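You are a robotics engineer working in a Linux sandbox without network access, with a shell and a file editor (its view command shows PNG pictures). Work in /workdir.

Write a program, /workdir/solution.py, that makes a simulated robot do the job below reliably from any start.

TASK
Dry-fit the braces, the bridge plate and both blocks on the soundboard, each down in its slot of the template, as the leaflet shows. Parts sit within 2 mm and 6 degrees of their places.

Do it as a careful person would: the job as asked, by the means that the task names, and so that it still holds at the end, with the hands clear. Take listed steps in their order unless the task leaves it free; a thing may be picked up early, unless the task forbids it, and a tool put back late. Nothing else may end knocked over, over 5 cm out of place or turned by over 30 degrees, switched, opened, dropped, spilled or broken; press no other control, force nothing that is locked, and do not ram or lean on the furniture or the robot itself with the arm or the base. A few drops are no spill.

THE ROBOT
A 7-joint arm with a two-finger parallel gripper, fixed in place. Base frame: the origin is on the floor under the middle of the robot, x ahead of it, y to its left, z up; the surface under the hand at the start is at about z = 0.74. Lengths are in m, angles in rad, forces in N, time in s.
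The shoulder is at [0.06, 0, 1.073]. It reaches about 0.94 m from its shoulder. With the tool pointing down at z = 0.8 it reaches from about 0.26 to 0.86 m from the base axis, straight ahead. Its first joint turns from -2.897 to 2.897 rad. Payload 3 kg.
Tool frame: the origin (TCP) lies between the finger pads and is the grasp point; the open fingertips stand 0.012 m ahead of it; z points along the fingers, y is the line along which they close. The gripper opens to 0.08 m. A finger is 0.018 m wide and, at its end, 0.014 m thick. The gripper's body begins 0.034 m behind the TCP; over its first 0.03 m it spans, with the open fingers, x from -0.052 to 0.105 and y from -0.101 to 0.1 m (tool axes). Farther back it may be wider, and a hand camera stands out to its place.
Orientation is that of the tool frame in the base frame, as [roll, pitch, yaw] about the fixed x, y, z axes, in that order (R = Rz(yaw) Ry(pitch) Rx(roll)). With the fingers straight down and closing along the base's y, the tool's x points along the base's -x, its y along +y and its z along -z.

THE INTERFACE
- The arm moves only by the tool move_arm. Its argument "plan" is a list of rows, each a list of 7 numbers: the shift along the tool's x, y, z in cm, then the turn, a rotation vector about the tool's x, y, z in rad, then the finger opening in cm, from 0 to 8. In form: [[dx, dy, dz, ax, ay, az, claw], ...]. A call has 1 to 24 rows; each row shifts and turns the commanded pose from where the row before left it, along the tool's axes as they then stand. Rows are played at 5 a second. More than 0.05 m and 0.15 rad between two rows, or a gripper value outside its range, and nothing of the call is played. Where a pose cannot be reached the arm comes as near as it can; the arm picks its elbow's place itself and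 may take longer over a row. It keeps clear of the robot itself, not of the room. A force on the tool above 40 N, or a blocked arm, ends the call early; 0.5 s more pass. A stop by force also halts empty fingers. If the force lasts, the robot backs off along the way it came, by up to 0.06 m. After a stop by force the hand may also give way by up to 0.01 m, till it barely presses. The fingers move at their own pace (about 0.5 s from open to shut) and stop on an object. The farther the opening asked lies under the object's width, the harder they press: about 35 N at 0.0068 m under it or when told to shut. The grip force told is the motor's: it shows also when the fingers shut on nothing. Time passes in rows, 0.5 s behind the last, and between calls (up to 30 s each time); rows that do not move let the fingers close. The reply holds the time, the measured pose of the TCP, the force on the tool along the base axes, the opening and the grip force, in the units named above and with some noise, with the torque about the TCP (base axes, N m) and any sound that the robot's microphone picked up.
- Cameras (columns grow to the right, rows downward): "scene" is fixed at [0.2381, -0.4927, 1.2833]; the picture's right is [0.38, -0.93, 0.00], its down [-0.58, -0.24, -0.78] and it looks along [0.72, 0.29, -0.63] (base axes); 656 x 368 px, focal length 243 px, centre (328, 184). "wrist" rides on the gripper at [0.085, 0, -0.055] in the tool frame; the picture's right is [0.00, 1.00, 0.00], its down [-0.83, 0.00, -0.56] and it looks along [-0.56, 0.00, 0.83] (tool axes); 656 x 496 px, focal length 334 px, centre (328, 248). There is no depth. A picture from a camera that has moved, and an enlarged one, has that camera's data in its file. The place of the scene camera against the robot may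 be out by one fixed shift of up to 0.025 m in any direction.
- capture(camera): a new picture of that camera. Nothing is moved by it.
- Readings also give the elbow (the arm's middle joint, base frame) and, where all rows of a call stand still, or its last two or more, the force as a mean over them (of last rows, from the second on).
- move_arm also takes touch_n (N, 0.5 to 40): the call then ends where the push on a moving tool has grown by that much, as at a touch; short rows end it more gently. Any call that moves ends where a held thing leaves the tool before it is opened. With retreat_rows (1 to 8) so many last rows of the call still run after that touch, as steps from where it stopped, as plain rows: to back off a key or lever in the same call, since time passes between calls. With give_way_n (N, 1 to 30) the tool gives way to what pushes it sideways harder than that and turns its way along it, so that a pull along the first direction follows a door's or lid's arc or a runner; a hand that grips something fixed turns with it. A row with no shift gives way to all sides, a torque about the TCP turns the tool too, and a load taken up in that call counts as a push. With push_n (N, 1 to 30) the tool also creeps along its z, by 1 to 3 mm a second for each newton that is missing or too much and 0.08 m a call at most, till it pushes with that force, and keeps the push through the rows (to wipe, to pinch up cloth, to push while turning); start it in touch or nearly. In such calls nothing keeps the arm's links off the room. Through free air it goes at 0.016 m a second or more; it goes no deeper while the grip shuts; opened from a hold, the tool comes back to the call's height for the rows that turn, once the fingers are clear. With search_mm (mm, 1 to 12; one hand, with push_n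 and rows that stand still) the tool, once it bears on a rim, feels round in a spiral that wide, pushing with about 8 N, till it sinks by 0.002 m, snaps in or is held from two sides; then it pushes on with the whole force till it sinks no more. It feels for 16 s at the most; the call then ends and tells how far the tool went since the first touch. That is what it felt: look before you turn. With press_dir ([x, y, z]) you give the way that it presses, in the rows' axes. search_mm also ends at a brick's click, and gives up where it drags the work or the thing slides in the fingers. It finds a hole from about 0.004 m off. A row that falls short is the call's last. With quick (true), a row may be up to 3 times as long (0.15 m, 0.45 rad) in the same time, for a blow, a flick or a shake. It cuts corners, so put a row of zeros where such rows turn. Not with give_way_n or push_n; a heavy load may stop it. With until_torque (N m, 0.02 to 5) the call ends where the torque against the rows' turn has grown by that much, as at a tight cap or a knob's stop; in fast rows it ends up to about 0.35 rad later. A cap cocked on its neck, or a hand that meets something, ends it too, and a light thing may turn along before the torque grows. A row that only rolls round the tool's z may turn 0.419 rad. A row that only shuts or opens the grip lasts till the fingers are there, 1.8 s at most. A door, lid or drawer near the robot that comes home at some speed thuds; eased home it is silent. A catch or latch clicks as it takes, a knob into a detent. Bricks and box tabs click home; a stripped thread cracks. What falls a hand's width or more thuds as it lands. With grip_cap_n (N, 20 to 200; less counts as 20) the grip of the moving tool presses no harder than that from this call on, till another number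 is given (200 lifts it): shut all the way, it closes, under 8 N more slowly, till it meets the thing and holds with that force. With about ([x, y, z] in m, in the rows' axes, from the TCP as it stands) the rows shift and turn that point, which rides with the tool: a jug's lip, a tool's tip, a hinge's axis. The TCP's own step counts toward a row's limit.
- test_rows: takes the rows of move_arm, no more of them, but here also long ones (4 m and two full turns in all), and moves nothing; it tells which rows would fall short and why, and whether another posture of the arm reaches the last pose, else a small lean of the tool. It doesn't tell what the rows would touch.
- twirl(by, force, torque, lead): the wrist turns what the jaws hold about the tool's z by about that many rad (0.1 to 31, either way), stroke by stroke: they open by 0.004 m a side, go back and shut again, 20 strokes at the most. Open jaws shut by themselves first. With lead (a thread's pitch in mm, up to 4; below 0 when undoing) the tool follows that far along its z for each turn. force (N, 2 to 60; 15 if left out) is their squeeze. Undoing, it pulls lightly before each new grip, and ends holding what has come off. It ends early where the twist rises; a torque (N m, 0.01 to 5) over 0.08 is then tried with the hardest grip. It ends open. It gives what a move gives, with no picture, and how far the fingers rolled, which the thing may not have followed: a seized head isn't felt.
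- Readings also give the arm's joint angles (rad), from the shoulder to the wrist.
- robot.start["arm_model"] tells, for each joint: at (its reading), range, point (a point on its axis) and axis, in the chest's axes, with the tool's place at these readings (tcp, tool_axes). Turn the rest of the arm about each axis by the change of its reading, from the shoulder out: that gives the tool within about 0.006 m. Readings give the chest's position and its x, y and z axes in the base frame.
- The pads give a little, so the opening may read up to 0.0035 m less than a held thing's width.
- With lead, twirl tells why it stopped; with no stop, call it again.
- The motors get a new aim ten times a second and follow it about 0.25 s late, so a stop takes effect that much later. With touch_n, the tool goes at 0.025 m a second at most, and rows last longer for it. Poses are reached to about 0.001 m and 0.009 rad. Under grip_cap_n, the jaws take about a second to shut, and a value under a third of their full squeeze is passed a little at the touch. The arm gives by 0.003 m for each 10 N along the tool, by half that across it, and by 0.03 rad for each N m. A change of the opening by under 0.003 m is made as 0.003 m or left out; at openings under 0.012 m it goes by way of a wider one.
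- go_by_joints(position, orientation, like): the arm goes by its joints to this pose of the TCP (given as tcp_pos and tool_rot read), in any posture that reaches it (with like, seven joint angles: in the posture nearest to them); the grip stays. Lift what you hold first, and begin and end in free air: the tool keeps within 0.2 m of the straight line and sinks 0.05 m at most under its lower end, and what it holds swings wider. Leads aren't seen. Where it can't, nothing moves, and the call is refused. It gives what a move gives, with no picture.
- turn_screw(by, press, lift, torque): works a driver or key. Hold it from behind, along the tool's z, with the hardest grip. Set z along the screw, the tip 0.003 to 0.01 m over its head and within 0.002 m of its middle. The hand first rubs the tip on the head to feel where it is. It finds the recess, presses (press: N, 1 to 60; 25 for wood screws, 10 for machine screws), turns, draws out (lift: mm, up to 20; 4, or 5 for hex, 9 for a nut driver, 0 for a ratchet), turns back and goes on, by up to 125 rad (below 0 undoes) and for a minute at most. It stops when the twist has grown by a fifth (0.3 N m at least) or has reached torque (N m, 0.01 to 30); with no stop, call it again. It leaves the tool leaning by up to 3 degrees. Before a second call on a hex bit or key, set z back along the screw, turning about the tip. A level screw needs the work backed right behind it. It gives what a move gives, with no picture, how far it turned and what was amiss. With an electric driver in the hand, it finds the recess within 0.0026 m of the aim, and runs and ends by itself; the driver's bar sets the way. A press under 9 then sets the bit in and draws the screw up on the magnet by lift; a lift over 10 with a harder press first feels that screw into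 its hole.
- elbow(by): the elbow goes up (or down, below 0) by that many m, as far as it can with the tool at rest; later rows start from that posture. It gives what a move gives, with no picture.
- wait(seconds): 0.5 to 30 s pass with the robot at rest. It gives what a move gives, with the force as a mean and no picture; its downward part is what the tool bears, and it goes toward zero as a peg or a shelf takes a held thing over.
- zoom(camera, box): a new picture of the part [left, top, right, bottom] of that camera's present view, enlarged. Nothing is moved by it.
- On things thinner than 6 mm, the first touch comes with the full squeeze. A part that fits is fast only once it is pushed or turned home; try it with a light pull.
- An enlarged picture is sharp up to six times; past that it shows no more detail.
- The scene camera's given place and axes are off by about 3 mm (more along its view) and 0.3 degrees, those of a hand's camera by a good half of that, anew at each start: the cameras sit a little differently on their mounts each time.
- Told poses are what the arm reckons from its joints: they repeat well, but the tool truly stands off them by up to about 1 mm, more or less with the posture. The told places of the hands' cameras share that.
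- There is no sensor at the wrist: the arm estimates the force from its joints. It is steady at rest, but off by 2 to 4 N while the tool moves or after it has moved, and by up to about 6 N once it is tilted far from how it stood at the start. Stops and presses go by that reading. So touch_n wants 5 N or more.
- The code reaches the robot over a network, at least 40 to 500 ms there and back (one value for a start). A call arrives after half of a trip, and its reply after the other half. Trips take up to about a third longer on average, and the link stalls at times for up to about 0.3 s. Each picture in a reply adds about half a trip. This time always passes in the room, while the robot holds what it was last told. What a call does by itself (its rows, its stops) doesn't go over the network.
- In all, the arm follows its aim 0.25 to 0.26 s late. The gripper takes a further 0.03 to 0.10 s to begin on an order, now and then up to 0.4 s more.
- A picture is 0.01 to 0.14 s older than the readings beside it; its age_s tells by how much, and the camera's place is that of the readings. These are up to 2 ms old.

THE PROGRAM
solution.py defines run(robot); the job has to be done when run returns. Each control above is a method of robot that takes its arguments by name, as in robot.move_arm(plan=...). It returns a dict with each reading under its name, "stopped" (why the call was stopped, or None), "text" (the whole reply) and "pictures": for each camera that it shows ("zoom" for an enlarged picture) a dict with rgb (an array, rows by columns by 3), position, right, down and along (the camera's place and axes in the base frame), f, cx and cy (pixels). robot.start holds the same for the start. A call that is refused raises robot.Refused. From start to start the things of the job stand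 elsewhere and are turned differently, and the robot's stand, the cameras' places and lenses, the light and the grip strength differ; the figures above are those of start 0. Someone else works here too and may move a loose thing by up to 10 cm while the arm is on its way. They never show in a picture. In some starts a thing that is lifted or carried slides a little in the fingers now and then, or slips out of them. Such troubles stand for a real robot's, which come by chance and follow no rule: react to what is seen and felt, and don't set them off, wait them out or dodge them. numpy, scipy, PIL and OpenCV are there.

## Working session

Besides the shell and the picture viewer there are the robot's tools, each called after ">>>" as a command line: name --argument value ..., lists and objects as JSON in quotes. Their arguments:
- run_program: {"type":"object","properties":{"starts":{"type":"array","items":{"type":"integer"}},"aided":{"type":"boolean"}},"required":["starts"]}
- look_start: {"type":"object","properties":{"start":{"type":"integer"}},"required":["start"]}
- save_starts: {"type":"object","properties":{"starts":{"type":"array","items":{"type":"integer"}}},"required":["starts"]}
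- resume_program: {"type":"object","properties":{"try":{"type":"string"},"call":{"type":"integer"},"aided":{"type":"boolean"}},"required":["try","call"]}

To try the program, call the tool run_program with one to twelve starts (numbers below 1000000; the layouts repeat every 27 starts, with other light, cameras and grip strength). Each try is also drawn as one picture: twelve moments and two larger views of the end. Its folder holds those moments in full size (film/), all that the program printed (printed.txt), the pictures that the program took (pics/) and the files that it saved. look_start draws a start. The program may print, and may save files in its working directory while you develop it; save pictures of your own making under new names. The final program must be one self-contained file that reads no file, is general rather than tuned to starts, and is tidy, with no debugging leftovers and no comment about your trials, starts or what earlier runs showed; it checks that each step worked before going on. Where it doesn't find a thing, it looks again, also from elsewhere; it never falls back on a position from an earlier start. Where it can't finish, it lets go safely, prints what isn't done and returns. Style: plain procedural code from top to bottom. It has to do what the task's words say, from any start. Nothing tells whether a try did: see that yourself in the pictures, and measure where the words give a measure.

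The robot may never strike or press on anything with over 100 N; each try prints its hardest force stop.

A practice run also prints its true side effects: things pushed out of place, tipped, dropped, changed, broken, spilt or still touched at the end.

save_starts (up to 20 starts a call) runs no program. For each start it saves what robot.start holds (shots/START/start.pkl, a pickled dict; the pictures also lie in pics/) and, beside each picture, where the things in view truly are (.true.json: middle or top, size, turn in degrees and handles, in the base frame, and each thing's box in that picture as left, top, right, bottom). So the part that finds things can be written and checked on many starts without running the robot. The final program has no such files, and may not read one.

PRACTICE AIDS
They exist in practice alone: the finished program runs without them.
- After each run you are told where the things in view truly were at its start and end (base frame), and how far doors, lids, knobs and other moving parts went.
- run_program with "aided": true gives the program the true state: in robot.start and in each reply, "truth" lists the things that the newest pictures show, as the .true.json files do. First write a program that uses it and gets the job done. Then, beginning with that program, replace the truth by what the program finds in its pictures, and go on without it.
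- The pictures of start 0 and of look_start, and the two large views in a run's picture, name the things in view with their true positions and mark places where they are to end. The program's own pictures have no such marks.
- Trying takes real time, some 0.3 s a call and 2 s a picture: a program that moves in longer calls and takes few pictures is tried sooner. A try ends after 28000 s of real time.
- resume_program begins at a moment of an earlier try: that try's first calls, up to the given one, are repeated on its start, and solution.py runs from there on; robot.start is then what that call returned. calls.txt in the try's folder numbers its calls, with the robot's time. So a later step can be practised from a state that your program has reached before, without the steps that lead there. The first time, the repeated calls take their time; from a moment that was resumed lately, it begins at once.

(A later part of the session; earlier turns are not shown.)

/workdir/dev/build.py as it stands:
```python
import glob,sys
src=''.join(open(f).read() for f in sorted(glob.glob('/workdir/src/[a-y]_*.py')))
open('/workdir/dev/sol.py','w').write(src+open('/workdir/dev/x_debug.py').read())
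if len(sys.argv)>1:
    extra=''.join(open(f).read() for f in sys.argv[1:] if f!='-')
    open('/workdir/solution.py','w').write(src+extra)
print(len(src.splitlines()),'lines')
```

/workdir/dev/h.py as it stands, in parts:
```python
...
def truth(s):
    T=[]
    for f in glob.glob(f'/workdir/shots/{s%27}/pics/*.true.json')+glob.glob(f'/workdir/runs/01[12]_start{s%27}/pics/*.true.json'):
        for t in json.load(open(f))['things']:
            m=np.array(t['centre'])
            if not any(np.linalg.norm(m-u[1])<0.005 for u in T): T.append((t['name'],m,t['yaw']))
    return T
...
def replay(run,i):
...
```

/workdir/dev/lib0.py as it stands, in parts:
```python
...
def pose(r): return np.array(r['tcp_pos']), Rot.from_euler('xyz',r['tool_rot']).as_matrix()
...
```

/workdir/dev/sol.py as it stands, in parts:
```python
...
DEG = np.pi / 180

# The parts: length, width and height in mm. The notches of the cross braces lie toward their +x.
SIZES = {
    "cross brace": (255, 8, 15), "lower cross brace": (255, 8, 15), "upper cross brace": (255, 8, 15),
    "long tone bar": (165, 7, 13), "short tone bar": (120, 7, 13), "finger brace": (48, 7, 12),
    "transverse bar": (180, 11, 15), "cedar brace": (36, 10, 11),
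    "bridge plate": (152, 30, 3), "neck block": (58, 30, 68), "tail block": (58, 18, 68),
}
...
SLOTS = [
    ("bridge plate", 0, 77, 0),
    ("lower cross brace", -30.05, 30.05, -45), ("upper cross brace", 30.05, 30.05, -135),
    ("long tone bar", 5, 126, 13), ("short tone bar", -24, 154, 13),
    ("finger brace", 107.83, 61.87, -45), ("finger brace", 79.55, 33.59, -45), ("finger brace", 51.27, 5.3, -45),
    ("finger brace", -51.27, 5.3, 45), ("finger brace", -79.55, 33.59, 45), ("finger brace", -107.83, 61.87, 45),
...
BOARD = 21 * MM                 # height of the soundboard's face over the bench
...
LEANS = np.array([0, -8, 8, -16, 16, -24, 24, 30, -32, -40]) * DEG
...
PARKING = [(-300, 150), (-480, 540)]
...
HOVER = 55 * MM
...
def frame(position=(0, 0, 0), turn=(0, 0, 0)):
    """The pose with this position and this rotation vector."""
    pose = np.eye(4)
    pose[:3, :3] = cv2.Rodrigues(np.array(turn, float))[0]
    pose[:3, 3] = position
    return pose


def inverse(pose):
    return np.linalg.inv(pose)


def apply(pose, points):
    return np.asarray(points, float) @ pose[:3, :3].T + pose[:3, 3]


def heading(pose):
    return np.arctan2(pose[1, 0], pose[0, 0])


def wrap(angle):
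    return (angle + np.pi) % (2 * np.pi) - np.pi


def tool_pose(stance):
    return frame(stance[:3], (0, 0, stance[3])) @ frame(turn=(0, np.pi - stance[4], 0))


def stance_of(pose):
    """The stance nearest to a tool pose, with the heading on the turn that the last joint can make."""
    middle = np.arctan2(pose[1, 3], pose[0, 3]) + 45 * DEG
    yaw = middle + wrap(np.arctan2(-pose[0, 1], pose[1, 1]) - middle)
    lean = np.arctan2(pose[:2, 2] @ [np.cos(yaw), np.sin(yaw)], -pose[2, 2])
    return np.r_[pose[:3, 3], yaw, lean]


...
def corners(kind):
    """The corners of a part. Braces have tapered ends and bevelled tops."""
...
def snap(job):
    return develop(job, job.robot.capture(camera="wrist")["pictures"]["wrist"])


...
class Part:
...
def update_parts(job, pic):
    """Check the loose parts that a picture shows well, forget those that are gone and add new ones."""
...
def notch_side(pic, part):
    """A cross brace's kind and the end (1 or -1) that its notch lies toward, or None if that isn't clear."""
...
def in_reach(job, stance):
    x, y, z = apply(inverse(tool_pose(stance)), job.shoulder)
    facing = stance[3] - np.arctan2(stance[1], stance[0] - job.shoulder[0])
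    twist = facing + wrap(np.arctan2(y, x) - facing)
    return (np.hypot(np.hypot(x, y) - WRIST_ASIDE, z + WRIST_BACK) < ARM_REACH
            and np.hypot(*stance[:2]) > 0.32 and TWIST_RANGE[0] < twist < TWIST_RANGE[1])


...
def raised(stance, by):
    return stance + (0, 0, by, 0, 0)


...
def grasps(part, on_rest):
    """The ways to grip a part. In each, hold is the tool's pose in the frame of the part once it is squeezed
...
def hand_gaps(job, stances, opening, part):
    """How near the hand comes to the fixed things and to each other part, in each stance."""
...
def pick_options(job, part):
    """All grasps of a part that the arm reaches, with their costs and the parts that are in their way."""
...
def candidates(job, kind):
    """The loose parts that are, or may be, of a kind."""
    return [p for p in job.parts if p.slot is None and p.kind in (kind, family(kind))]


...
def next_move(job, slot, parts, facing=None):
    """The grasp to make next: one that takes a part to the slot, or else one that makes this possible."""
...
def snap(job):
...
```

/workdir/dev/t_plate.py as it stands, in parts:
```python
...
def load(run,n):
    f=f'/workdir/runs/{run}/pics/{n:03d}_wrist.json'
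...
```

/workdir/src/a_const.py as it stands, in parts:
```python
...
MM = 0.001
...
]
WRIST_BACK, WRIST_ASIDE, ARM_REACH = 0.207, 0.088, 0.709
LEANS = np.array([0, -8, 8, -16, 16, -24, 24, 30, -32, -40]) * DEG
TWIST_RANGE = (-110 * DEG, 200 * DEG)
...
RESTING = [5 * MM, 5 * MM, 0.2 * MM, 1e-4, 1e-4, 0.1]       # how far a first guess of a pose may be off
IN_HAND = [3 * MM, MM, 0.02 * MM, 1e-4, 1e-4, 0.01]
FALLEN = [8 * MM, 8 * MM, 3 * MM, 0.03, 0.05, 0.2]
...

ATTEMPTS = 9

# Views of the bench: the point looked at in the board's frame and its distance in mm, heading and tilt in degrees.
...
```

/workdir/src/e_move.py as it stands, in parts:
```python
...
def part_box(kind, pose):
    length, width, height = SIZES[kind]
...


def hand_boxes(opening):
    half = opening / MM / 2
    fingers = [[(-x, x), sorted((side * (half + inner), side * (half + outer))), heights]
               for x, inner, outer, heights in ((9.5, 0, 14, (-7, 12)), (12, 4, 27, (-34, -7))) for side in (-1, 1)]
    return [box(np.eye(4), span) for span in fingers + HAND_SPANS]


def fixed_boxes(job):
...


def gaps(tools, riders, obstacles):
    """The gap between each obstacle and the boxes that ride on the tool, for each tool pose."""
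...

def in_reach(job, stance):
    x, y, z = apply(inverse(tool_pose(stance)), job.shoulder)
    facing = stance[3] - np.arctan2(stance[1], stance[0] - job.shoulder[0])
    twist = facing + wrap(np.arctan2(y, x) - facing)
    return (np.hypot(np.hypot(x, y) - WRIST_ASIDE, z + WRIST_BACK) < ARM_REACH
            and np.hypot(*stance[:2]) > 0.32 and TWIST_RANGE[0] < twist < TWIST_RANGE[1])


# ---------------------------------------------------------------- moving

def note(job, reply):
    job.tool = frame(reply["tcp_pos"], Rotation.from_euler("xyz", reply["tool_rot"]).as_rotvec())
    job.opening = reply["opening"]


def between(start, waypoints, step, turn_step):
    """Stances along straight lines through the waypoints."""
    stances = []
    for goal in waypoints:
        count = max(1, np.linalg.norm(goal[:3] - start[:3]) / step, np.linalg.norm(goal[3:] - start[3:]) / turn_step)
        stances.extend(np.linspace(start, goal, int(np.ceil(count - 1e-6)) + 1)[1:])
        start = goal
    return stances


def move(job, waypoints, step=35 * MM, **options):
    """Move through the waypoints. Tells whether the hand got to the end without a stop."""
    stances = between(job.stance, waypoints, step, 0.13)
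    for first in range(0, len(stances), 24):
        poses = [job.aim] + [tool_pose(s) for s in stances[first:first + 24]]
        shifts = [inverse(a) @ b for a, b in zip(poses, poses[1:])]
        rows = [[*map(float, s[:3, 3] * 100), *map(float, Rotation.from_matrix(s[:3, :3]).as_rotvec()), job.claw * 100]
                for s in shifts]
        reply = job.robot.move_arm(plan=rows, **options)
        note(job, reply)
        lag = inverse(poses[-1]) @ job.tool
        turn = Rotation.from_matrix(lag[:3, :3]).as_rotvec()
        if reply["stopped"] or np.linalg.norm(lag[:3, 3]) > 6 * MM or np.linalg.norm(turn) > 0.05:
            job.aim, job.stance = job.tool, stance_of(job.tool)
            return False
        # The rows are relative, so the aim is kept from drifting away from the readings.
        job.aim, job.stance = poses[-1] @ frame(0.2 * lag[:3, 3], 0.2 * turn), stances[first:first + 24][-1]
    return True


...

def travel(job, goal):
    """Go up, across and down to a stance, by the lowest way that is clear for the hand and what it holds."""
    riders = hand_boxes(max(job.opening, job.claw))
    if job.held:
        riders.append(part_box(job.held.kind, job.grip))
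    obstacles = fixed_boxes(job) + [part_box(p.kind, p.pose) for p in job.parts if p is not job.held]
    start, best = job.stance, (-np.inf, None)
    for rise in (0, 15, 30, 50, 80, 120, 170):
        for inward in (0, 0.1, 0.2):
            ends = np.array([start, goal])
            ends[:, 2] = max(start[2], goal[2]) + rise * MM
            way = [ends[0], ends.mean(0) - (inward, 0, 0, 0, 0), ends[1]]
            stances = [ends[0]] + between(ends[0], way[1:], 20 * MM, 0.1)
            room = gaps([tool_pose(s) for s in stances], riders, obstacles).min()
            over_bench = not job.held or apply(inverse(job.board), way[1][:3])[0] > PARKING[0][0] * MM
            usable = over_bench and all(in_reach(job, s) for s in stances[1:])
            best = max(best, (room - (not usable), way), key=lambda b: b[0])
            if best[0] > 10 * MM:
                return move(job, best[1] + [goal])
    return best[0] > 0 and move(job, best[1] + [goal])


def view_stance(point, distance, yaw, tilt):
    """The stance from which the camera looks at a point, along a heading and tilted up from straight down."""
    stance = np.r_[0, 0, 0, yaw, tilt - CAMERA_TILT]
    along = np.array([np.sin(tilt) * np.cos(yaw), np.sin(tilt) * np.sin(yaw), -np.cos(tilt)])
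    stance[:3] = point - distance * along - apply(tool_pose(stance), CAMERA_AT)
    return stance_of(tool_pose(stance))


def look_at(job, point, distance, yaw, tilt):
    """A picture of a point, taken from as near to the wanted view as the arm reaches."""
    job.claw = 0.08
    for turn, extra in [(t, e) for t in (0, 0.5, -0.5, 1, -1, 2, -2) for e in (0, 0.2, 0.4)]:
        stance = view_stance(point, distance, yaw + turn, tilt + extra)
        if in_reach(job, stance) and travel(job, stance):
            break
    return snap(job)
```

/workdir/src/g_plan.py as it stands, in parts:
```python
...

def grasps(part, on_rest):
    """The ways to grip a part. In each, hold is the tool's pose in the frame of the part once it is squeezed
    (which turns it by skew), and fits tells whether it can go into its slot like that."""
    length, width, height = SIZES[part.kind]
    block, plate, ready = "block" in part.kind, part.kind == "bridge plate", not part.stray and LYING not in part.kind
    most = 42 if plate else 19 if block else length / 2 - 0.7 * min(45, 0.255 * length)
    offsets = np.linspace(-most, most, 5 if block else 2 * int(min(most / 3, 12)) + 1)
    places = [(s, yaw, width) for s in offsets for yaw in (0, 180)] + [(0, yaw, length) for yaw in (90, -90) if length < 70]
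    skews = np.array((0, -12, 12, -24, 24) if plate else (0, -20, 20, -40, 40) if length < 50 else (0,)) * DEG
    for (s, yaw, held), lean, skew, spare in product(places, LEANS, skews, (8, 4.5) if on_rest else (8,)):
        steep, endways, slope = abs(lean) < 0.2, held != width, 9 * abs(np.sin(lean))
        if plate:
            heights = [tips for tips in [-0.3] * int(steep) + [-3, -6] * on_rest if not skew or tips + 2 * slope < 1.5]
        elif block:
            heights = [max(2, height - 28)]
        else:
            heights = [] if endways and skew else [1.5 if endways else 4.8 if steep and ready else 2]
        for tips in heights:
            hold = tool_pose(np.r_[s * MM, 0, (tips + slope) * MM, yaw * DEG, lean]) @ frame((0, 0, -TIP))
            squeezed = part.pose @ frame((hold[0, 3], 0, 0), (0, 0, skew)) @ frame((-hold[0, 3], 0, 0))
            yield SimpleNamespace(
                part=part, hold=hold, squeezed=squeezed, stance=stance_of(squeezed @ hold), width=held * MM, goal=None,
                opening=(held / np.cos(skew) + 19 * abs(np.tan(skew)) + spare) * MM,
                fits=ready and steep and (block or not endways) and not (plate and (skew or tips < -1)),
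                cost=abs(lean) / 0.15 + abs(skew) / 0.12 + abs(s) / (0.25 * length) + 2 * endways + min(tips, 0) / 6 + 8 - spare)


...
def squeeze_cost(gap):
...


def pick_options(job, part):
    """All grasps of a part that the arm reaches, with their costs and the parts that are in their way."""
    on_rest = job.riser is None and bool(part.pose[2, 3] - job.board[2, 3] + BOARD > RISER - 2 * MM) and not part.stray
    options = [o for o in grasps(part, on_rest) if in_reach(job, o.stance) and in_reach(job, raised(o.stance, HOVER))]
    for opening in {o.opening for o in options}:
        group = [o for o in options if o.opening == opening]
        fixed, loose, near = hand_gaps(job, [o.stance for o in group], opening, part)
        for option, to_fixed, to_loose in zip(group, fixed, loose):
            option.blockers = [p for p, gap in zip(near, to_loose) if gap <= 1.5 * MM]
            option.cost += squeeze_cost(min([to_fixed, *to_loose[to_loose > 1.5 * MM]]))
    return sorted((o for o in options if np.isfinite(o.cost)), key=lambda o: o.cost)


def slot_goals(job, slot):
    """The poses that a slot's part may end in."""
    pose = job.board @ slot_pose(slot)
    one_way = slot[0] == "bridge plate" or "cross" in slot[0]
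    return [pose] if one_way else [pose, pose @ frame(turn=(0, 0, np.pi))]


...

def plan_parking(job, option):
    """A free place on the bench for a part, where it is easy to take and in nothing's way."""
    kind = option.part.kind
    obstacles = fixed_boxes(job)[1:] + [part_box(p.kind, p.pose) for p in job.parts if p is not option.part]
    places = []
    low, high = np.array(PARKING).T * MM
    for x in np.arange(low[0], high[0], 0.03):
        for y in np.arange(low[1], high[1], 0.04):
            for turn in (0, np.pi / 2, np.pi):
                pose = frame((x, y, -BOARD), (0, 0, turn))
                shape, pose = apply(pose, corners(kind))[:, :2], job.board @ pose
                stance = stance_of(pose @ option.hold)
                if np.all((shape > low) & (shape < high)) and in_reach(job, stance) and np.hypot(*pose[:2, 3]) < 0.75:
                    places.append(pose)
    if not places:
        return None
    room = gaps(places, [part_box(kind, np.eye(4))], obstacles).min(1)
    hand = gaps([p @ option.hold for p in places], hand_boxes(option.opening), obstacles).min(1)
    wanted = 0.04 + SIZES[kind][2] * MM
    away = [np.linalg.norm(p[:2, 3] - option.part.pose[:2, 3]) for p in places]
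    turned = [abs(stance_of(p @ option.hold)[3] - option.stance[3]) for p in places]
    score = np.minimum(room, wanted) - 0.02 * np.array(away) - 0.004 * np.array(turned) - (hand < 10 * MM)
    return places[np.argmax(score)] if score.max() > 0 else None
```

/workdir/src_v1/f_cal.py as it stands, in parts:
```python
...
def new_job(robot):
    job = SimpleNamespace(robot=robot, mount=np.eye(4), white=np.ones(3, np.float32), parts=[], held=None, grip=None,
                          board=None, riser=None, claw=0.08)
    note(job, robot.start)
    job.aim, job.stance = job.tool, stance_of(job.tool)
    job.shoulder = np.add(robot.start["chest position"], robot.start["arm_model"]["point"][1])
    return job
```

View /workdir/pics/m.png

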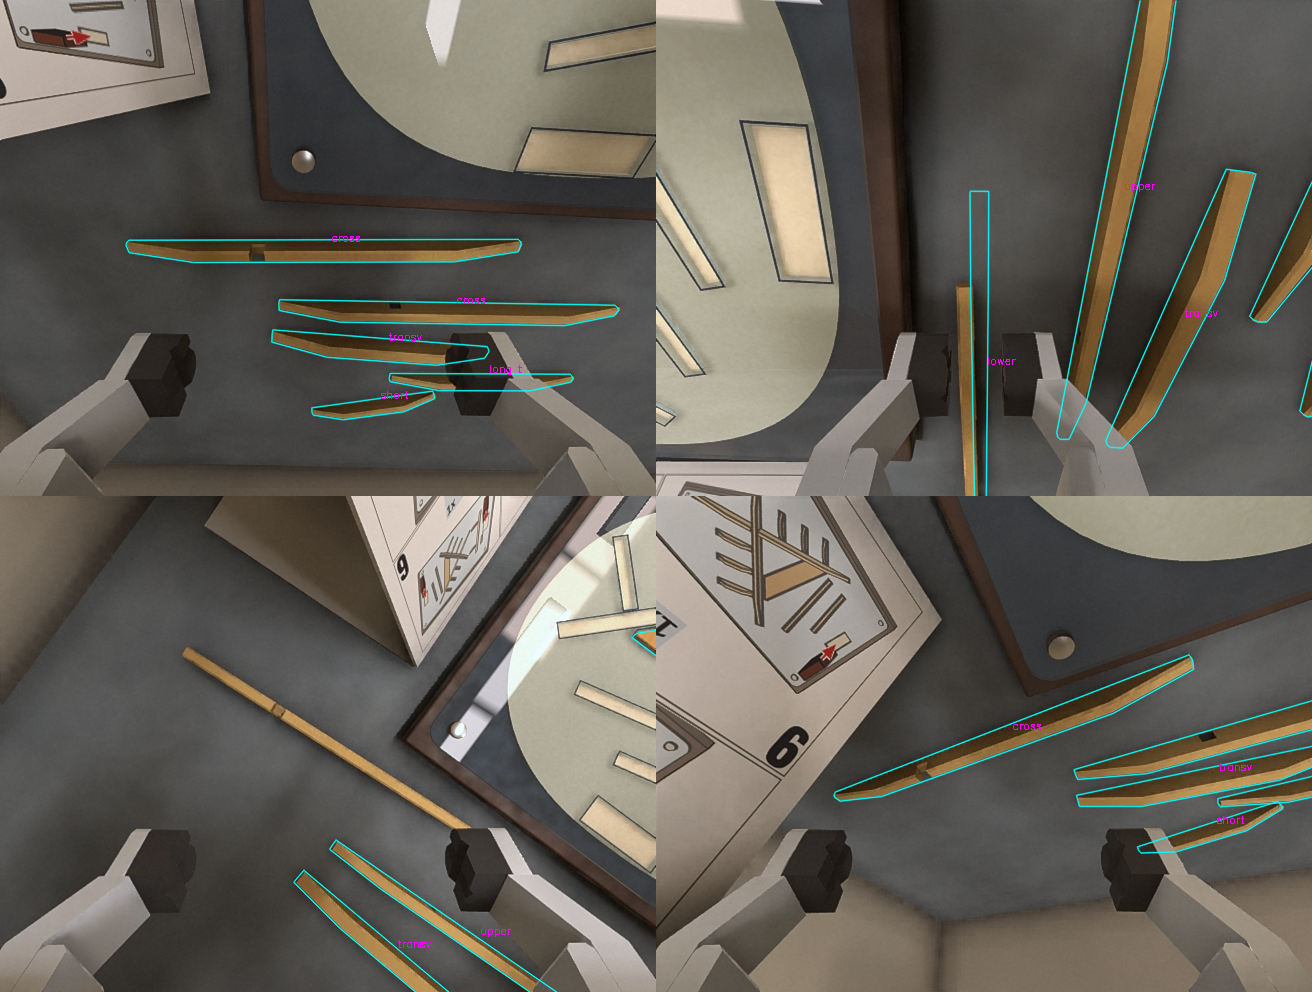

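```bash
cd /workdir/dev; cat > a.py <<'E'
from h import *
job,pic=replay('022_start13',14)
p=[p for p in job.parts if p.kind=='cross brace'][0]
update_parts(job,pic)
print(notch_side(pic,p), p.pose[:3,3]*1000, job.board[:3,3]*1000, heading(job.board)/DEG)
p.kind='lower cross brace'
G=list(grasps(p,False))
R=[o for o in G if in_reach(job,o.stance)]
R2=[o for o in R if in_reach(job,raised(o.stance,HOVER))]
print(len(G),len(R),len(R2))
O=pick_options(job,p); print(len(O))
for o in O[:10]: print(o.stance*[1000,1000,1000,57.3,57.3],o.cost,[b.kind for b in o.blockers])
for o in R2[:200:6]:
    f,l,n=hand_gaps(job,[o.stance],o.opening,p); print(o.stance*[1000,1000,1000,57.3,57.3], f*1000, l.min()*1000)
E
python3 a.py
```

```text
('lower cross brace', 1) [868.5 193.8 740. ] [665.7 -85.3 761.1] 0.2755246598043948
500 154 154
0
[772.8 186.3 756.8   4.5   0. ] [-0.3] 25.812181440289304
[772.8 186.3 756.8 184.5  -0. ] [-11.2] 25.812181440289336
[765.1 185.7 757.  184.5 -40. ] [-7.] 13.185041429230216
[774.7 186.4 756.9   4.5  30. ] [-6.] 19.540422129755772
[774.4 186.4 756.9 184.5 -32. ] [-6.1] 18.342492964652337
[783.8 187.2 756.6   4.5  24. ] [-5.2] 22.89124686594316
[783.8 187.2 756.6 184.5 -24. ] [-5.2] 22.891246865943167
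[791.8 187.8 756.6   4.5  24. ] [-4.7] 22.89124591363508
[790.3 187.7 756.9 184.5 -32. ] [-4.9] 18.342491060036064
[798.7 188.3 756.9   4.5  30. ] [-4.3] 19.54041927283142
[797.  188.2 757.  184.5 -40. ] [-4.6] 13.185037619997683
[812.6 189.4 756.8 184.5  -0. ] [-46.4] 24.24484999815854
[820.6 190.1 756.8   4.5   0. ] [-0.6] 24.244849998161442
[818.9 189.9 757.9 184.5  -8. ] [-36.8] 26.231357855151018
[825.3 190.4 756.    4.5  16. ] [-2.1] 25.05653362608804
[822.2 190.2 756.9 184.5 -32. ] [-2.6] 18.34248725080354
[834.9 191.2 757.9 184.5  -8. ] [-50.9] 25.584716113980704
[841.2 191.7 756.    4.5  16. ] [-8.1] 24.38856749886671
[838.2 191.4 756.9 184.5 -32. ] [-5.] 18.342485346187164
[850.8 192.4 757.9 184.5  -8. ] [-60.5] 24.938074372810398
[855.6 192.8 756.6   4.5  24. ] [-20.7] 22.8912382951699
[865.2 193.6 756.    4.5  16. ] [-29.3] 26.742758223235683
[860.8 193.2 757.  184.5 -40. ] [-24.4] 13.185030001532496
[879.5 194.7 756.6   4.5  24. ] [-41.8] 23.057694595990856
[886.4 195.2 756.9   4.5  30. ] [-41.3] 26.012712477336517
[892.7 195.7 757.  184.5 -40. ] [-36.8] 21.47846664703161
```

```bash
cd /workdir; cp -r src src_v2; python3 - <<'E'
import re
def sub(f, old, new, n=1):
    s=open(f).read(); assert s.count(old)>=1, (f, old); open(f,'w').write(s.replace(old,new,n))
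A='src/a_const.py'
sub(A,'''WRIST_BACK, WRIST_ASIDE, ARM_REACH = 0.207, 0.088, 0.709
''','''FINGER_SPANS = [(9.5, 0, 14, (-7, 12)), (11.5, 4, 21, (-14, -7)), (12.5, 4, 28, (-34, -14))]
UPPER_ARM, FOREARM, WRIST_BACK, WRIST_ASIDE, ARM_REACH = 0.3266, 0.3928, 0.207, 0.088, 0.709
LEAST_BEND = 18 * DEG           # with the hand more nearly in line with the forearm, the wrist flips over
HOME, HOME_POSTURE = np.array([0.56, 0, 1.02, 0, 0]), [0, 0.3, 0, 1.8, 0, 1.0, -0.8]
''')
sub(A,'''IN_HAND = [3 * MM, MM, 0.02 * MM, 1e-4, 1e-4, 0.01]''','''IN_HAND = [3 * MM, MM, 0.02 * MM, 1e-4, 1e-4, 0.01]''')
sub(A,'''ATTEMPTS = 9
''','''ATTEMPTS = 9            # for each slot
TIME_LIMIT = 3600       # s, for the whole job
''')
E_='src/e_move.py'
s=open(E_).read()
s=s.replace('''               for x, inner, outer, heights in ((9.5, 0, 14, (-7, 12)), (12, 4, 27, (-34, -7))) for side in (-1, 1)]''','''               for x, inner, outer, heights in FINGER_SPANS for side in (-1, 1)]''')
a=s.index('def in_reach'); b=s.index('def between')
s=s[:a]+'''def in_reach(job, stance):
    """Whether the arm gets there with its elbow up, its wrist bent and its last joint within range."""
    x, y, z = apply(inverse(tool_pose(stance)), job.shoulder)
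    aside, back = np.hypot(x, y) - WRIST_ASIDE, -z - WRIST_BACK
    span = np.hypot(aside, back)
    if not 0.25 < span < ARM_REACH:
        return False
    bend = np.arctan2(aside, back) - np.arccos((FOREARM ** 2 + span ** 2 - UPPER_ARM ** 2) / (2 * FOREARM * span))
    facing = stance[3] - np.arctan2(stance[1], stance[0] - job.shoulder[0])
    twist = facing + wrap(np.arctan2(y, x) - facing)
    return bend > LEAST_BEND and TWIST_RANGE[0] < twist < TWIST_RANGE[1]


# ---------------------------------------------------------------- moving

def note(job, reply):
    job.tool = frame(reply["tcp_pos"], Rotation.from_euler("xyz", reply["tool_rot"]).as_rotvec())
    job.opening, job.joints, job.time = reply["opening"], reply["joint angles"], reply["t"]


def take_stand(job):
    """Count further moves from where the hand is now."""
    job.aim, job.stance = job.tool, stance_of(job.tool)


'''+s[b:]
s=s.replace('''            job.aim, job.stance = job.tool, stance_of(job.tool)
            return False''','''            take_stand(job)
            return False''')
a=s.index('def travel'); b=s.index('def view_stance')
s=s[:a]+'''def highest(job, stance, level):
    """The stance raised as near to a level as the arm reaches."""
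    lifted = (raised(stance, by) for by in np.linspace(level - stance[2], 0, 10))
    return next((s for s in lifted if in_reach(job, s)), stance)


def find_way(job, goal):
    """Waypoints up, across and down to a stance, as low as is clear for the hand and what it holds, or None.

    Where the straight way won't do, the hand makes its turn nearer to the robot.
    """
    riders = hand_boxes(max(job.opening, job.claw))
    if job.held:
        riders.append(part_box(job.held.kind, job.grip))
    obstacles = fixed_boxes(job) + [part_box(p.kind, p.pose) for p in job.parts if p is not job.held]
    best = (0, None)
    for rise, radius in product((0, 15, 30, 50, 80, 120, 170), (None, 0.68, 0.58)):
        level = max(job.stance[2], goal[2]) + rise * MM
        way = [highest(job, end, level) for end in (job.stance, goal)]
        if radius:
            middle = (job.stance + goal)[:2]
            way[1:1] = [np.r_[middle * radius / np.linalg.norm(middle), level, end[3], 0] for end in way]
        stances = between(way[0], way[1:], 20 * MM, 0.1)
        if all(in_reach(job, s) for s in stances[2:]):
            room = gaps([tool_pose(s) for s in stances], riders, obstacles).min()
            best = max(best, (room - 4 * MM * bool(radius), way + [goal]), key=lambda b: b[0])
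            if best[0] > 10 * MM:
                break
    return best[1]


def travel(job, goal):
    way = find_way(job, goal)
    return way is not None and move(job, way)


def straighten_arm(job):
    """The elbow wanders sideways from move to move: bring it back up before a joint comes to its end."""
    if abs(job.joints[2]) < 0.8 and abs(job.joints[4]) < 1.6 and job.joints[5] > 0.1:
        return
    if not travel(job, HOME):
        move(job, [raised(job.stance, HOME[2] - job.stance[2]), HOME])
    if np.linalg.norm(job.tool[:3, 3] - HOME[:3]) < 0.07:
        try:
            note(job, job.robot.go_by_joints(position=HOME[:3].tolist(), orientation=[np.pi, 0, np.pi], like=HOME_POSTURE))
        except job.robot.Refused:
            return
        take_stand(job)


'''+s[b:]
s=s.replace('''    job.claw = 0.08
    for turn, extra in [(t, e) for t in (0, 0.5, -0.5, 1, -1, 2, -2) for e in (0, 0.2, 0.4)]:
        stance = view_stance(point, distance, yaw + turn, tilt + extra)
        if in_reach(job, stance) and travel(job, stance):
            break
    return snap(job)''','''    job.claw = 0.08
    straighten_arm(job)
    for turn, extra in product((0, 0.5, -0.5, 1, -1, 2, -2), (0, 0.2, 0.4)):
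        stance = view_stance(point, distance, yaw + turn, tilt + extra)
        way = in_reach(job, stance) and find_way(job, stance)
        if way:
            move(job, way)
            break
    return snap(job)''')
open(E_,'w').write(s)
sub('src/f_cal.py','''board=None, riser=None, claw=0.08)
    note(job, robot.start)
    job.aim, job.stance = job.tool, stance_of(job.tool)''','''board=None, riser=None, claw=0.08, failed=[])
    note(job, robot.start)
    take_stand(job)''')
E
cat dev/t_plan.py; python3 - <<'E'
import pickle
s=pickle.load(open('/workdir/shots/0/start.pkl','rb')); print(s.keys())
E
```

```text
from h import *
L=pickle.load(open('layouts.pkl','rb'))
for s,(board,P) in L.items():
    if s in (1,2,21,23,7,11) or not any(k=='bridge plate' for k,p in P): continue
    job=SimpleNamespace(board=board,parts=[Part(k,p) for k,p in P],held=None,riser=None,shoulder=np.array([0.06,0,1.073]))
    out=[]; t=time.time()
    for _ in range(4):
        o=next_move(job,SLOTS[0],candidates(job,'bridge plate'))
        if o is None: out.append('NONE'); break
        st=stance_of(o.hold)
        out.append(f"{o.part.kind[:6]} s={o.hold[0,3]*1000:.0f} yaw={o.stance[3]/DEG:.0f} lean={o.stance[4]/DEG:.0f} c={o.cost:.1f} {'fit' if o.goal is not None else 'park'}")
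        if o.goal is not None: break
        pl=plan_parking(job,o)
        if pl is None: out.append('NOPARK'); break
        if o.part.kind=='bridge plate': job.riser=o.part.pose
        o.part.pose=pl; out[-1]+=f" {pl[:2,3]*1000}"
    print(s,round(time.time()-t,1),' | '.join(out))
dict_keys(['stopped', 'text', 't', 'tcp_pos', 'tool_rot', 'force', 'torque', 'opening', 'grip_force', 'joint angles', 'elbow', 'chest position', 'chest axes', 'pictures', 'arm_model'])
```

```bash
cd /workdir; python3 - <<'E'
def sub(f, old, new, n=1):
    s=open(f).read(); assert s.count(old)>=1, (f, old); open(f,'w').write(s.replace(old,new,n))
G='src/g_plan.py'
sub(G,'def grasps(part, on_rest):','def grasps(part, on_rest, spare):')
sub(G,'''    for (s, yaw, held), lean, skew, spare in product(places, LEANS, skews, (8, 4.5) if on_rest else (8,)):''','''    for (s, yaw, held), lean, skew in product(places, LEANS, skews):''')
s=open(G).read()
a=s.index('    options = [o for o in grasps(part, on_rest)'); b=s.index('def slot_goals')
s=s[:a]+'''    found = []
    for spare in (8, 4.5):
        options = [o for o in grasps(part, on_rest, spare)
                   if in_reach(job, o.stance) and in_reach(job, raised(o.stance, HOVER))]
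        for opening in {o.opening for o in options}:
            group = [o for o in options if o.opening == opening]
            fixed, loose, near = hand_gaps(job, [o.stance for o in group], opening, part)
            for option, to_fixed, to_loose in zip(group, fixed, loose):
                option.blockers = [p for p, gap in zip(near, to_loose) if gap <= 1.5 * MM]
                option.cost += squeeze_cost(min([to_fixed, *to_loose[to_loose > 1.5 * MM]]))
                option.cost += 4 * sum(np.allclose(option.stance, s, 0, 0.012) for s in job.failed)
        found += [o for o in options if np.isfinite(o.cost)]
        if any(o.cost < 4 and not o.blockers for o in found):
            break
    return sorted(found, key=lambda o: o.cost)


'''+s[b:]
a=s.index('def plan_parking')
s=s[:a]+'''def parking_places(job, part, hold, opening):
    """Free places on the bench for a part that is held like this, the best first."""
    obstacles = fixed_boxes(job)[1:] + [part_box(p.kind, p.pose) for p in job.parts if p is not part]
    places, shape = [], corners(part.kind)
    low, high = np.array(PARKING).T * MM
    for x, y, turn in product(np.arange(low[0], high[0], 0.03), np.arange(low[1], high[1], 0.04), range(4)):
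        pose = frame((x, y, -BOARD), (0, 0, turn * np.pi / 2))
        outline, pose = apply(pose, shape)[:, :2], job.board @ pose
        stance = stance_of(pose @ hold)
        if (np.all((outline > low) & (outline < high)) and 0.52 < np.hypot(*pose[:2, 3]) < 0.76
                and in_reach(job, stance) and in_reach(job, raised(stance, HOVER))):
            places.append(pose)
    if not places:
        return []
    room = gaps(places, [part_box(part.kind, np.eye(4))], obstacles).min(1)
    hand = gaps([p @ hold for p in places], hand_boxes(opening), obstacles).min(1)
    away = np.array([np.linalg.norm(p[:2, 3] - part.pose[:2, 3]) for p in places])
    turned = np.array([abs(stance_of(p @ hold)[3] - stance_of(part.pose @ hold)[3]) for p in places])
    score = np.minimum(room, 0.04 + SIZES[part.kind][2] * MM) - 0.03 * away - 0.004 * turned
    return [places[i] for i in np.argsort(-score) if room[i] > 15 * MM and hand[i] > 10 * MM][:12]
'''
open(G,'w').write(s)
E
cat > dev/t_plan.py <<'E'
from h import *
L=pickle.load(open('layouts.pkl','rb'))
for s,(board,P) in L.items():
    if not any(k=='bridge plate' for k,p in P): print(s,'-'); continue
    job=SimpleNamespace(board=board,parts=[Part(k,p) for k,p in P],held=None,riser=None,shoulder=np.array([0.06,0,1.073]),failed=[],stance=np.array([.663,.266,.98,1.57,-.16]),opening=0.04,claw=0.04)
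    out=[]; t=time.time()
    for _ in range(4):
        o=next_move(job,SLOTS[0],candidates(job,'bridge plate'))
        if o is None: out.append('NONE'); break
        w=find_way(job,raised(o.stance,HOVER))
        out.append(f"{o.part.kind[:6]} s={o.hold[0,3]*1000:.0f} yaw={o.stance[3]/DEG:.0f} lean={o.stance[4]/DEG:.0f} c={o.cost:.0f} {'fit' if o.goal is not None else 'park'} w{len(w or [])}")
        job.stance=raised(o.stance,0.025); job.held=o.part; job.grip=inverse(o.hold)
        if o.part.kind=='bridge plate' and job.riser is None: job.riser=o.part.pose
        if o.goal is not None: out[-1]+=f" w{len(find_way(job,raised(stance_of(o.goal@o.hold),0.019)) or [])}"; break
        for n,pl in enumerate(parking_places(job,o.part,o.hold,o.opening)):
            w=find_way(job,raised(stance_of(pl@o.hold),0.015))
            if w: break
        else: out.append('NOPARK'); break
        o.part.pose=pl; out[-1]+=f" #{n} {np.int32(pl[:2,3]*1000)} w{len(w)}"; job.held=None; job.stance=raised(stance_of(pl@o.hold),0.045)
    print(s,round(time.time()-t,1),' | '.join(out))
E
python3 dev/build.py dev/x_debug.py; cd dev; python3 t_plan.py
```

```text
1243 lines
0 4.2 bridge s=-46 yaw=-166 lean=-40 c=35 park w3 #0 [ 425 -484] w3 | bridge s=-0 yaw=90 lean=0 c=0 fit w3 w3
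1 4.4 neck b s=-0 yaw=-5 lean=0 c=0 park w3 #0 [423 416] w3 | bridge s=-37 yaw=-7 lean=8 c=2 fit w3 w5
2 1.9 NONE
3 -
4 6.3 tail b s=-0 yaw=-26 lean=-0 c=0 park w3 #0 [393 357] w3 | bridge s=-12 yaw=-15 lean=24 c=34 park w3 #0 [ 397 -482] w3 | bridge s=-0 yaw=90 lean=0 c=0 fit w3 w3
5 6.5 tail b s=-0 yaw=2 lean=0 c=0 park w3 #0 [396 353] w3 | bridge s=-44 yaw=-1 lean=8 c=2 fit w3 w3
6 4.1 bridge s=-48 yaw=4 lean=30 c=36 park w3 #0 [ 393 -486] w3 | bridge s=-11 yaw=90 lean=0 c=1 fit w3 w3
7 7.8 tail b s=6 yaw=-12 lean=16 c=7 park w3 #0 [424 396] w3 | bridge s=47 yaw=8 lean=24 c=37 park w5 #0 [ 396 -483] w3 | bridge s=0 yaw=90 lean=0 c=0 fit w3 w3
8 4.0 bridge s=-40 yaw=23 lean=24 c=34 park w3 #0 [ 457 -485] w3 | bridge s=-0 yaw=-0 lean=0 c=-0 fit w3 w3
9 4.3 neck b s=-10 yaw=-16 lean=0 c=1 park w3 #0 [545 395] w3 | bridge s=-44 yaw=-5 lean=8 c=2 fit w3 w3
10 -
11 1.9 bridge s=-37 yaw=-2 lean=8 c=3 fit w3 w3
12 -
13 7.3 tail b s=-5 yaw=13 lean=24 c=3 park w3 #0 [392 351] w3 | bridge s=-47 yaw=-14 lean=24 c=36 park w3 #0 [ 546 -528] w3 | bridge s=-0 yaw=0 lean=0 c=-0 fit w3 w3
14 2.4 bridge s=-40 yaw=-1 lean=24 c=33 park w3 #0 [ 454 -525] w3 | bridge s=-0 yaw=-0 lean=0 c=-0 fit w3 w3
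15 -
16 1.5 bridge s=-44 yaw=-8 lean=8 c=2 fit w3 w3
17 -
18 -
19 1.6 bridge s=-40 yaw=-13 lean=8 c=2 fit w3 w5
20 7.6 tail b s=-2 yaw=-4 lean=8 c=1 park w3 #0 [396 353] w3 | bridge s=-44 yaw=3 lean=30 c=42 park w3 #0 [ 545 -526] w3 | bridge s=-0 yaw=-0 lean=0 c=-0 fit w3 w3
21 2.2 bridge s=-9 yaw=-19 lean=8 c=3 fit w3 w3
22 -
23 1.7 NONE
24 -
25 5.3 neck b s=-0 yaw=5 lean=0 c=0 park w3 #0 [395 357] w3 | bridge s=-33 yaw=-10 lean=8 c=2 fit w3 w5
26 3.4 bridge s=-43 yaw=-8 lean=24 c=36 park w3 #0 [ 396 -486] w3 | bridge s=-0 yaw=90 lean=0 c=0 fit w3 w3
```

```bash
cd /workdir/dev; cat > a.py <<'E'
from h import *
L=pickle.load(open('layouts.pkl','rb'))
for s in (2,23):
    board,P=L[s]
    print(s,board[:3,3]*1000,heading(board)/DEG)
    for k,p in P:
        q=inverse(board)@p
        if q[1,3]<0: print('  ',k,q[:3,3]*1000,round(heading(q)/DEG))
    job=SimpleNamespace(board=board,parts=[Part(k,p) for k,p in P],held=None,riser=None,shoulder=np.array([0.06,0,1.073]),failed=[])
    p=candidates(job,'bridge plate')[0]
    O=pick_options(job,p); print(len(O))
    for o in O[:5]: print(o.stance*[1000,1000,1000,57.3,57.3],o.cost,[b.kind for b in o.blockers])
E
python3 a.py; grep -l layouts.pkl *.py; ls ../shots | tr '\n' ' '
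```

```text
2 [666.2  13.3 761. ] -0.07673582865012103
   finger brace [-218.9 -212.6  -21. ] 8
   finger brace [  62.2 -264.3  -21. ] -20
   finger brace [ -23.9 -249.4  -21. ] 13
   finger brace [ -86.8 -294.5  -21. ] 17
   finger brace [-117.8 -329.5  -21. ] -14
   finger brace [  84.3 -366.2  -21. ] -3
   cedar brace [-206.8 -271.6  -21. ] 19
   cedar brace [  56.2 -334.3  -21. ] -21
   cedar brace [-195.7 -344.6  -21. ] -7
   cedar brace [ -70.7 -380.4  -21. ] -33
   neck block [ 135.1 -247.2  -21. ] 8
   bridge plate [ 326.4 -195.7   -8. ] -153
   tail block [ 259.1 -228.6  -21. ] -46
0
23 [664.4 -83.9 761. ] 0.055490316872153854
   finger brace [-137.7 -273.   -21. ] 8
   finger brace [ -65.7 -253.1  -21. ] -24
   finger brace [-157.6 -236.   -21. ] -8
   finger brace [  43.3 -311.2  -21. ] 7
   finger brace [   0.2 -371.1  -21. ] -9
   finger brace [ -53.7 -310.1  -21. ] -6
   cedar brace [-194.7 -329.9  -21. ] -22
   cedar brace [ -84.8 -377.1  -21. ] -21
   cedar brace [-183.8 -389.   -21. ] -33
   cedar brace [ -48.9 -454.1  -21. ] 20
   neck block [  65.3 -259.2  -21. ] -8
   bridge plate [ 166.6 -395.    -8. ] 23
   tail block [ 147.1 -314.   -21. ] 18
0
a.py
t_lay.py
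t_plan.py
t_plan2.py
0 1 10 11 12 13 14 15 16 17 18 19 2 20 21 22 23 24 25 26 3 4 5 6 7 8 9 
```

```bash
cd /workdir/dev; cat t_lay.py; cat > a.py <<'E'
from h import *
for s in range(27):
    T=truth(s)
    print(s,[(n,np.int32(m*1000).tolist(),y) for n,m,y in T if n in('bridge plate','neck block','tail block')])
E
python3 a.py
```

```text
from h import *
out={}
for s in range(27):
    st=pickle.load(open(f'/workdir/shots/{s}/start.pkl','rb'))
    job=new_job(SimpleNamespace(start=st))
    assert find_board(job)
    job.board[2,3]=0.761
    pic=develop(job,st['pictures']['wrist'])
    around = np.array([(x, y, -BOARD) for x in np.arange(-0.35, 0.15, 0.01) for y in np.arange(-0.5, 0.5, 0.01) if x < -0.19 or abs(y) > 0.28])
    px=project(pic,apply(job.board,around)); bench=sample(pic.rgb,px)[sample(pic.free,px)>0.99]
    job.white = np.float32(1 / np.median(bench / (np.mean(bench, 1, keepdims=True) + 1e-3), 0))
    pic=develop(job,st['pictures']['wrist'])
    # brute-force plate search with the fit alone
    T=truth(s); names=[t[0] for t in T]
    res={}
    for kind,red in (('bridge plate',False),('tail block',True)):
        if kind in names: continue
        known=[apply(frame((*t[1][:2],0.74),(0,0,(t[2]+90*('block' in t[0] or 'plate' in t[0]))*DEG)),corners(t[0])) for t in T if t[0] in SIZES]
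        hidden=cover(pic,known+unsearched(job),3)
        corner, cells = apply(job.board, (0, 0, -BOARD)) - (0.38, 0.55, 0), (int(0.72 / CELL), int(0.4 / CELL))
        seen = from_above(pic, pic.free & ~hidden, corner, cells, CELL) > 0.99
        wood = seen & (from_above(pic, wood_pixels(pic, red), corner, cells, CELL) > 0.5)
        wood[:,:int(0.36/CELL)]=False
        count, labels = cv2.connectedComponents(cv2.dilate(np.uint8(wood), np.ones((3, 3))))
        if count<2: continue
        lab=1+np.argmax(np.bincount(labels[wood],minlength=count)[1:]); blob=wood&(labels==lab)
        c=corner+CELL*np.r_[np.argwhere(blob)[:,::-1].mean(0),0]
        best=(0,None,0)
        for dx in (-0.02,0,0.02,0.04):
          for yaw in np.arange(-30,31,15)*DEG:
            for flip in ((0,np.pi) if not red else (0,)):
                z=0.753 if not red else 0.74
                p0=cast(pic,c,z+(0.03 if red else 0))
                p,sh,ag=fit_part(pic,kind,frame((p0[0]+dx,p0[1],z),(0,0,yaw+flip)),hidden,[0.02,0.02,1e-4,1e-4,1e-4,0.3],[0.012,0.008,0.004,0.002])
                if ag*sh>best[0]: best=(ag*sh,p,ag)
        if best[1] is not None: res[kind]=best
    P=[(t[0],frame((*t[1][:2],0.753 if 'plate' in t[0] else 0.74),(0,0,(t[2]+90*('block' in t[0] or 'plate' in t[0]))*DEG))) for t in T if t[0] in SIZES]
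    P+=[(k,b[1]) for k,b in res.items()]
    out[s]=(job.board,P)
    B=inverse(job.board)
    print(s,len(P),*[f"{k[:5]} {apply(B,p[:3,3])[:2]*1000} {heading(B@p)/DEG:.0f} q={res[k][2] if k in res else 9:.2f}" for k,p in P if k in('bridge plate','tail block')],'board',job.board[:2,3]*1000,round(heading(job.board)/DEG,1))
pickle.dump(out,open('layouts.pkl','wb'))
0 [('neck block', [823, -347, 774], -93.0)]
1 [('neck block', [753, -245, 774], -95.0)]
2 [('neck block', [801, -234, 774], -82.0)]
3 [('neck block', [745, -350, 774], -113.0)]
4 [('neck block', [822, -367, 774], -119.0)]
5 [('neck block', [773, -336, 774], -97.0)]
6 [('neck block', [782, -342, 774], -77.0), ('tail block', [758, -419, 774], -84.0), ('bridge plate', [775, -490, 755], -86.0)]
7 [('neck block', [793, -354, 774], -94.0)]
8 [('neck block', [814, -332, 774], -79.0)]
9 [('neck block', [777, -344, 774], -106.0), ('tail block', [780, -408, 774], -88.0)]
10 [('neck block', [870, -334, 774], -86.0)]
11 [('neck block', [787, -362, 774], -73.0)]
12 [('neck block', [777, -361, 774], -95.0)]
13 [('neck block', [770, -347, 774], -114.0), ('tail block', [791, -415, 774], -77.0), ('bridge plate', [802, -479, 755], -80.0)]
14 [('neck block', [775, -341, 774], -74.0)]
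15 [('neck block', [812, -354, 774], -59.0)]
16 [('neck block', [806, -354, 774], -103.0)]
17 [('neck block', [825, -353, 774], -105.0)]
18 [('neck block', [845, -360, 774], -102.0)]
19 [('neck block', [841, -340, 774], -102.0), ('tail block', [842, -403, 774], -122.0), ('bridge plate', [762, -476, 755], -103.0)]
20 [('neck block', [793, -347, 774], -80.0)]
21 [('neck block', [783, -234, 774], -89.0)]
22 [('neck block', [844, -332, 774], -64.0)]
23 [('neck block', [730, -343, 774], -98.0)]
24 [('neck block', [864, -324, 774], -101.0)]
25 [('neck block', [746, -362, 774], -85.0)]
26 [('neck block', [822, -367, 774], -60.0)]
```

```bash
cd /workdir; grep -A12 '^EXP\|^    [a-z]' runs/026_start1/log.txt | grep -v '^    #' | grep -v '  pic' | cut -c1-330 | head -40; grep 'search_mm' runs/026_start1/log.txt | cut -c1-250; grep -B1 'search_mm' runs/026_start1/log.txt | cut -c1-60
```

```text
EXP push 0 0 0.62 [-0.7 -0.2 0.3 | -0.2 0.1 -0.0] [-6. -1. 14.] ([0.642, 0.17, 0.768], [0.761, 0.776], 1)
EXP wig 0 0 2.42 [-0.3 0.2 2.0 | -0.2 0.2 -0.1] [-7. -1. 13.] ([0.642, 0.17, 0.768], [0.761, 0.776], 1)
STOP<3: it sank and bears again, or is held from t>
    stopped in row 3: it sank and bears again, or is held from two sides; the commanded pose is now the measured one ['the tool went since the first touch: [-0.0018, -0.0007, -0.0014]', 'chest position: [0.0, 0.0, 1.0729]']
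EXP search 0 0 2.32 [-2.0 -0.8 0.8 | -0.2 -0.0 0.2] [1. 1. 1.] ([0.641, 0.169, 0.767], [0.761, 0.774], 0)
EXP push 0.80 1 3.01 [1.2 0.4 2.2 | 0.0 -0.0 -0.1] [-1. -2. 17.] ([0.643, 0.17, 0.769], [0.761, 0.777], 2)
EXP wig 0.80 1 2.81 [2.9 0.3 2.1 | -0.3 -0.6 -0.3] [ 1. -2.  9.] ([0.645, 0.171, 0.769], [0.761, 0.777], 2)
STOP<3: it sank and bears again, or is held from t>
    stopped in row 3: it sank and bears again, or is held from two sides; the commanded pose is now the measured one ['the tool went since the first touch: [-0.0024, -0.0023, -0.002]', 'chest position: [0.0, 0.0, 1.0729]']
EXP search 0.80 1 2.81 [-1.7 -0.5 0.5 | 0.8 0.1 -0.3] [-0.  1. -0.] ([0.641, 0.169, 0.767], [0.761, 0.774], 1)
EXP push -3.50 -1 1.72 [-1.9 -0.5 0.3 | 0.1 -0.4 0.3] [ 0.  1. 12.] ([0.641, 0.169, 0.767], [0.761, 0.774], 0)
EXP wig -3.50 -1 2.02 [-2.2 -1.1 0.6 | -0.4 -0.2 0.3] [5. 4. 7.] ([0.641, 0.169, 0.767], [0.761, 0.774], 0)
STOP<3: it sank and bears again, or is held from t>
    stopped in row 3: it sank and bears again, or is held from two sides; the commanded pose is now the measured one ['the tool went since the first touch: [0.0006, 0.0012, 0.0]', 'chest position: [0.0, 0.0, 1.0729]']
EXP search -3.50 -1 0.82 [-2.0 0.0 0.9 | -0.5 0.4 -0.1] [-0. -0.  1.] ([0.641, 0.17, 0.767], [0.761, 0.774], 0)
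EXP push -1.50 1.50 3.91 [-0.3 1.7 3.6 | 0.0 -0.2 0.0] [-6. -2. 20.] ([0.642, 0.172, 0.77], [0.764, 0.777], 1)
EXP wig -1.50 1.50 3.31 [-1.9 0.2 0.4 | -0.3 0.2 0.1] [-3. -3. 10.] ([0.641, 0.17, 0.767], [0.761, 0.774], 0)
STOP<3: it sank and bears again, or is held from t>
    stopped in row 3: it sank and bears again, or is held from two sides; the commanded pose is now the measured one ['the tool went since the first touch: [0.0002, -0.0026, -0.003]', 'chest position: [0.0, 0.0, 1.0729]']
EXP search -1.50 1.50 3.51 [-1.8 -0.5 0.5 | -0.3 0.6 0.5] [-1.  0.  1.] ([0.641, 0.169, 0.767], [0.761, 0.774], 0)
    #19 t=440.0 move 3 {'push_n': 12, 'search_mm': 3} -> [641.4 168.1 780.1] op=5.8 g=27 F=[1. 1. 1.] q=[-0.2  0.7  0.5  2.  -0.6  0.6 -2.7] e=[ 32  -2 126] STOP stopped in row 3: it sank and bears again, or is held from two sides; the c 
    #40 t=487.5 move 3 {'push_n': 12, 'search_mm': 3} -> [641.6 167.9 779.7] op=6.1 g=27 F=[ 0.  1. -1.] q=[-0.3  0.7  0.5  2.  -0.6  0.6 -2.7] e=[ 32  -2 125] STOP stopped in row 3: it sank and bears again, or is held from two sides; the c 
    #61 t=528.3 move 3 {'push_n': 12, 'search_mm': 3} -> [641.1 168.9 780.1] op=5.8 g=27 F=[ 0. -0.  1.] q=[-0.2  0.7  0.5  1.9 -0.6  0.6 -2.7] e=[ 32  -2 126] STOP stopped in row 3: it sank and bears again, or is held from two sides; the c 
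    #82 t=572.2 move 3 {'push_n': 12, 'search_mm': 3} -> [641.6 168.4 779.7] op=6.1 g=26 F=[-0.  1.  2.] q=[-0.3  0.7  0.5  1.9 -0.6  0.6 -2.7] e=[ 32  -2 125] STOP stopped in row 3: it sank and bears again, or is held from two sides; the c 
    #18 t=432.0 move 7 {'touch_n': 8} -> [643.  169.  781.5]
    #19 t=440.0 move 3 {'push_n': 12, 'search_mm': 3} -> [64
--
    #39 t=477.4 move 7 {'touch_n': 8} -> [643.6 169.9 782. ]
    #40 t=487.5 move 3 {'push_n': 12, 'search_mm': 3} -> [64
--
    #60 t=523.1 move 7 {'touch_n': 8} -> [640.5 167.7 780. ]
    #61 t=528.3 move 3 {'push_n': 12, 'search_mm': 3} -> [64
--
    #81 t=564.4 move 7 {'touch_n': 8} -> [641.3 171.  782.7]
    #82 t=572.2 move 3 {'push_n': 12, 'search_mm': 3} -> [64
```

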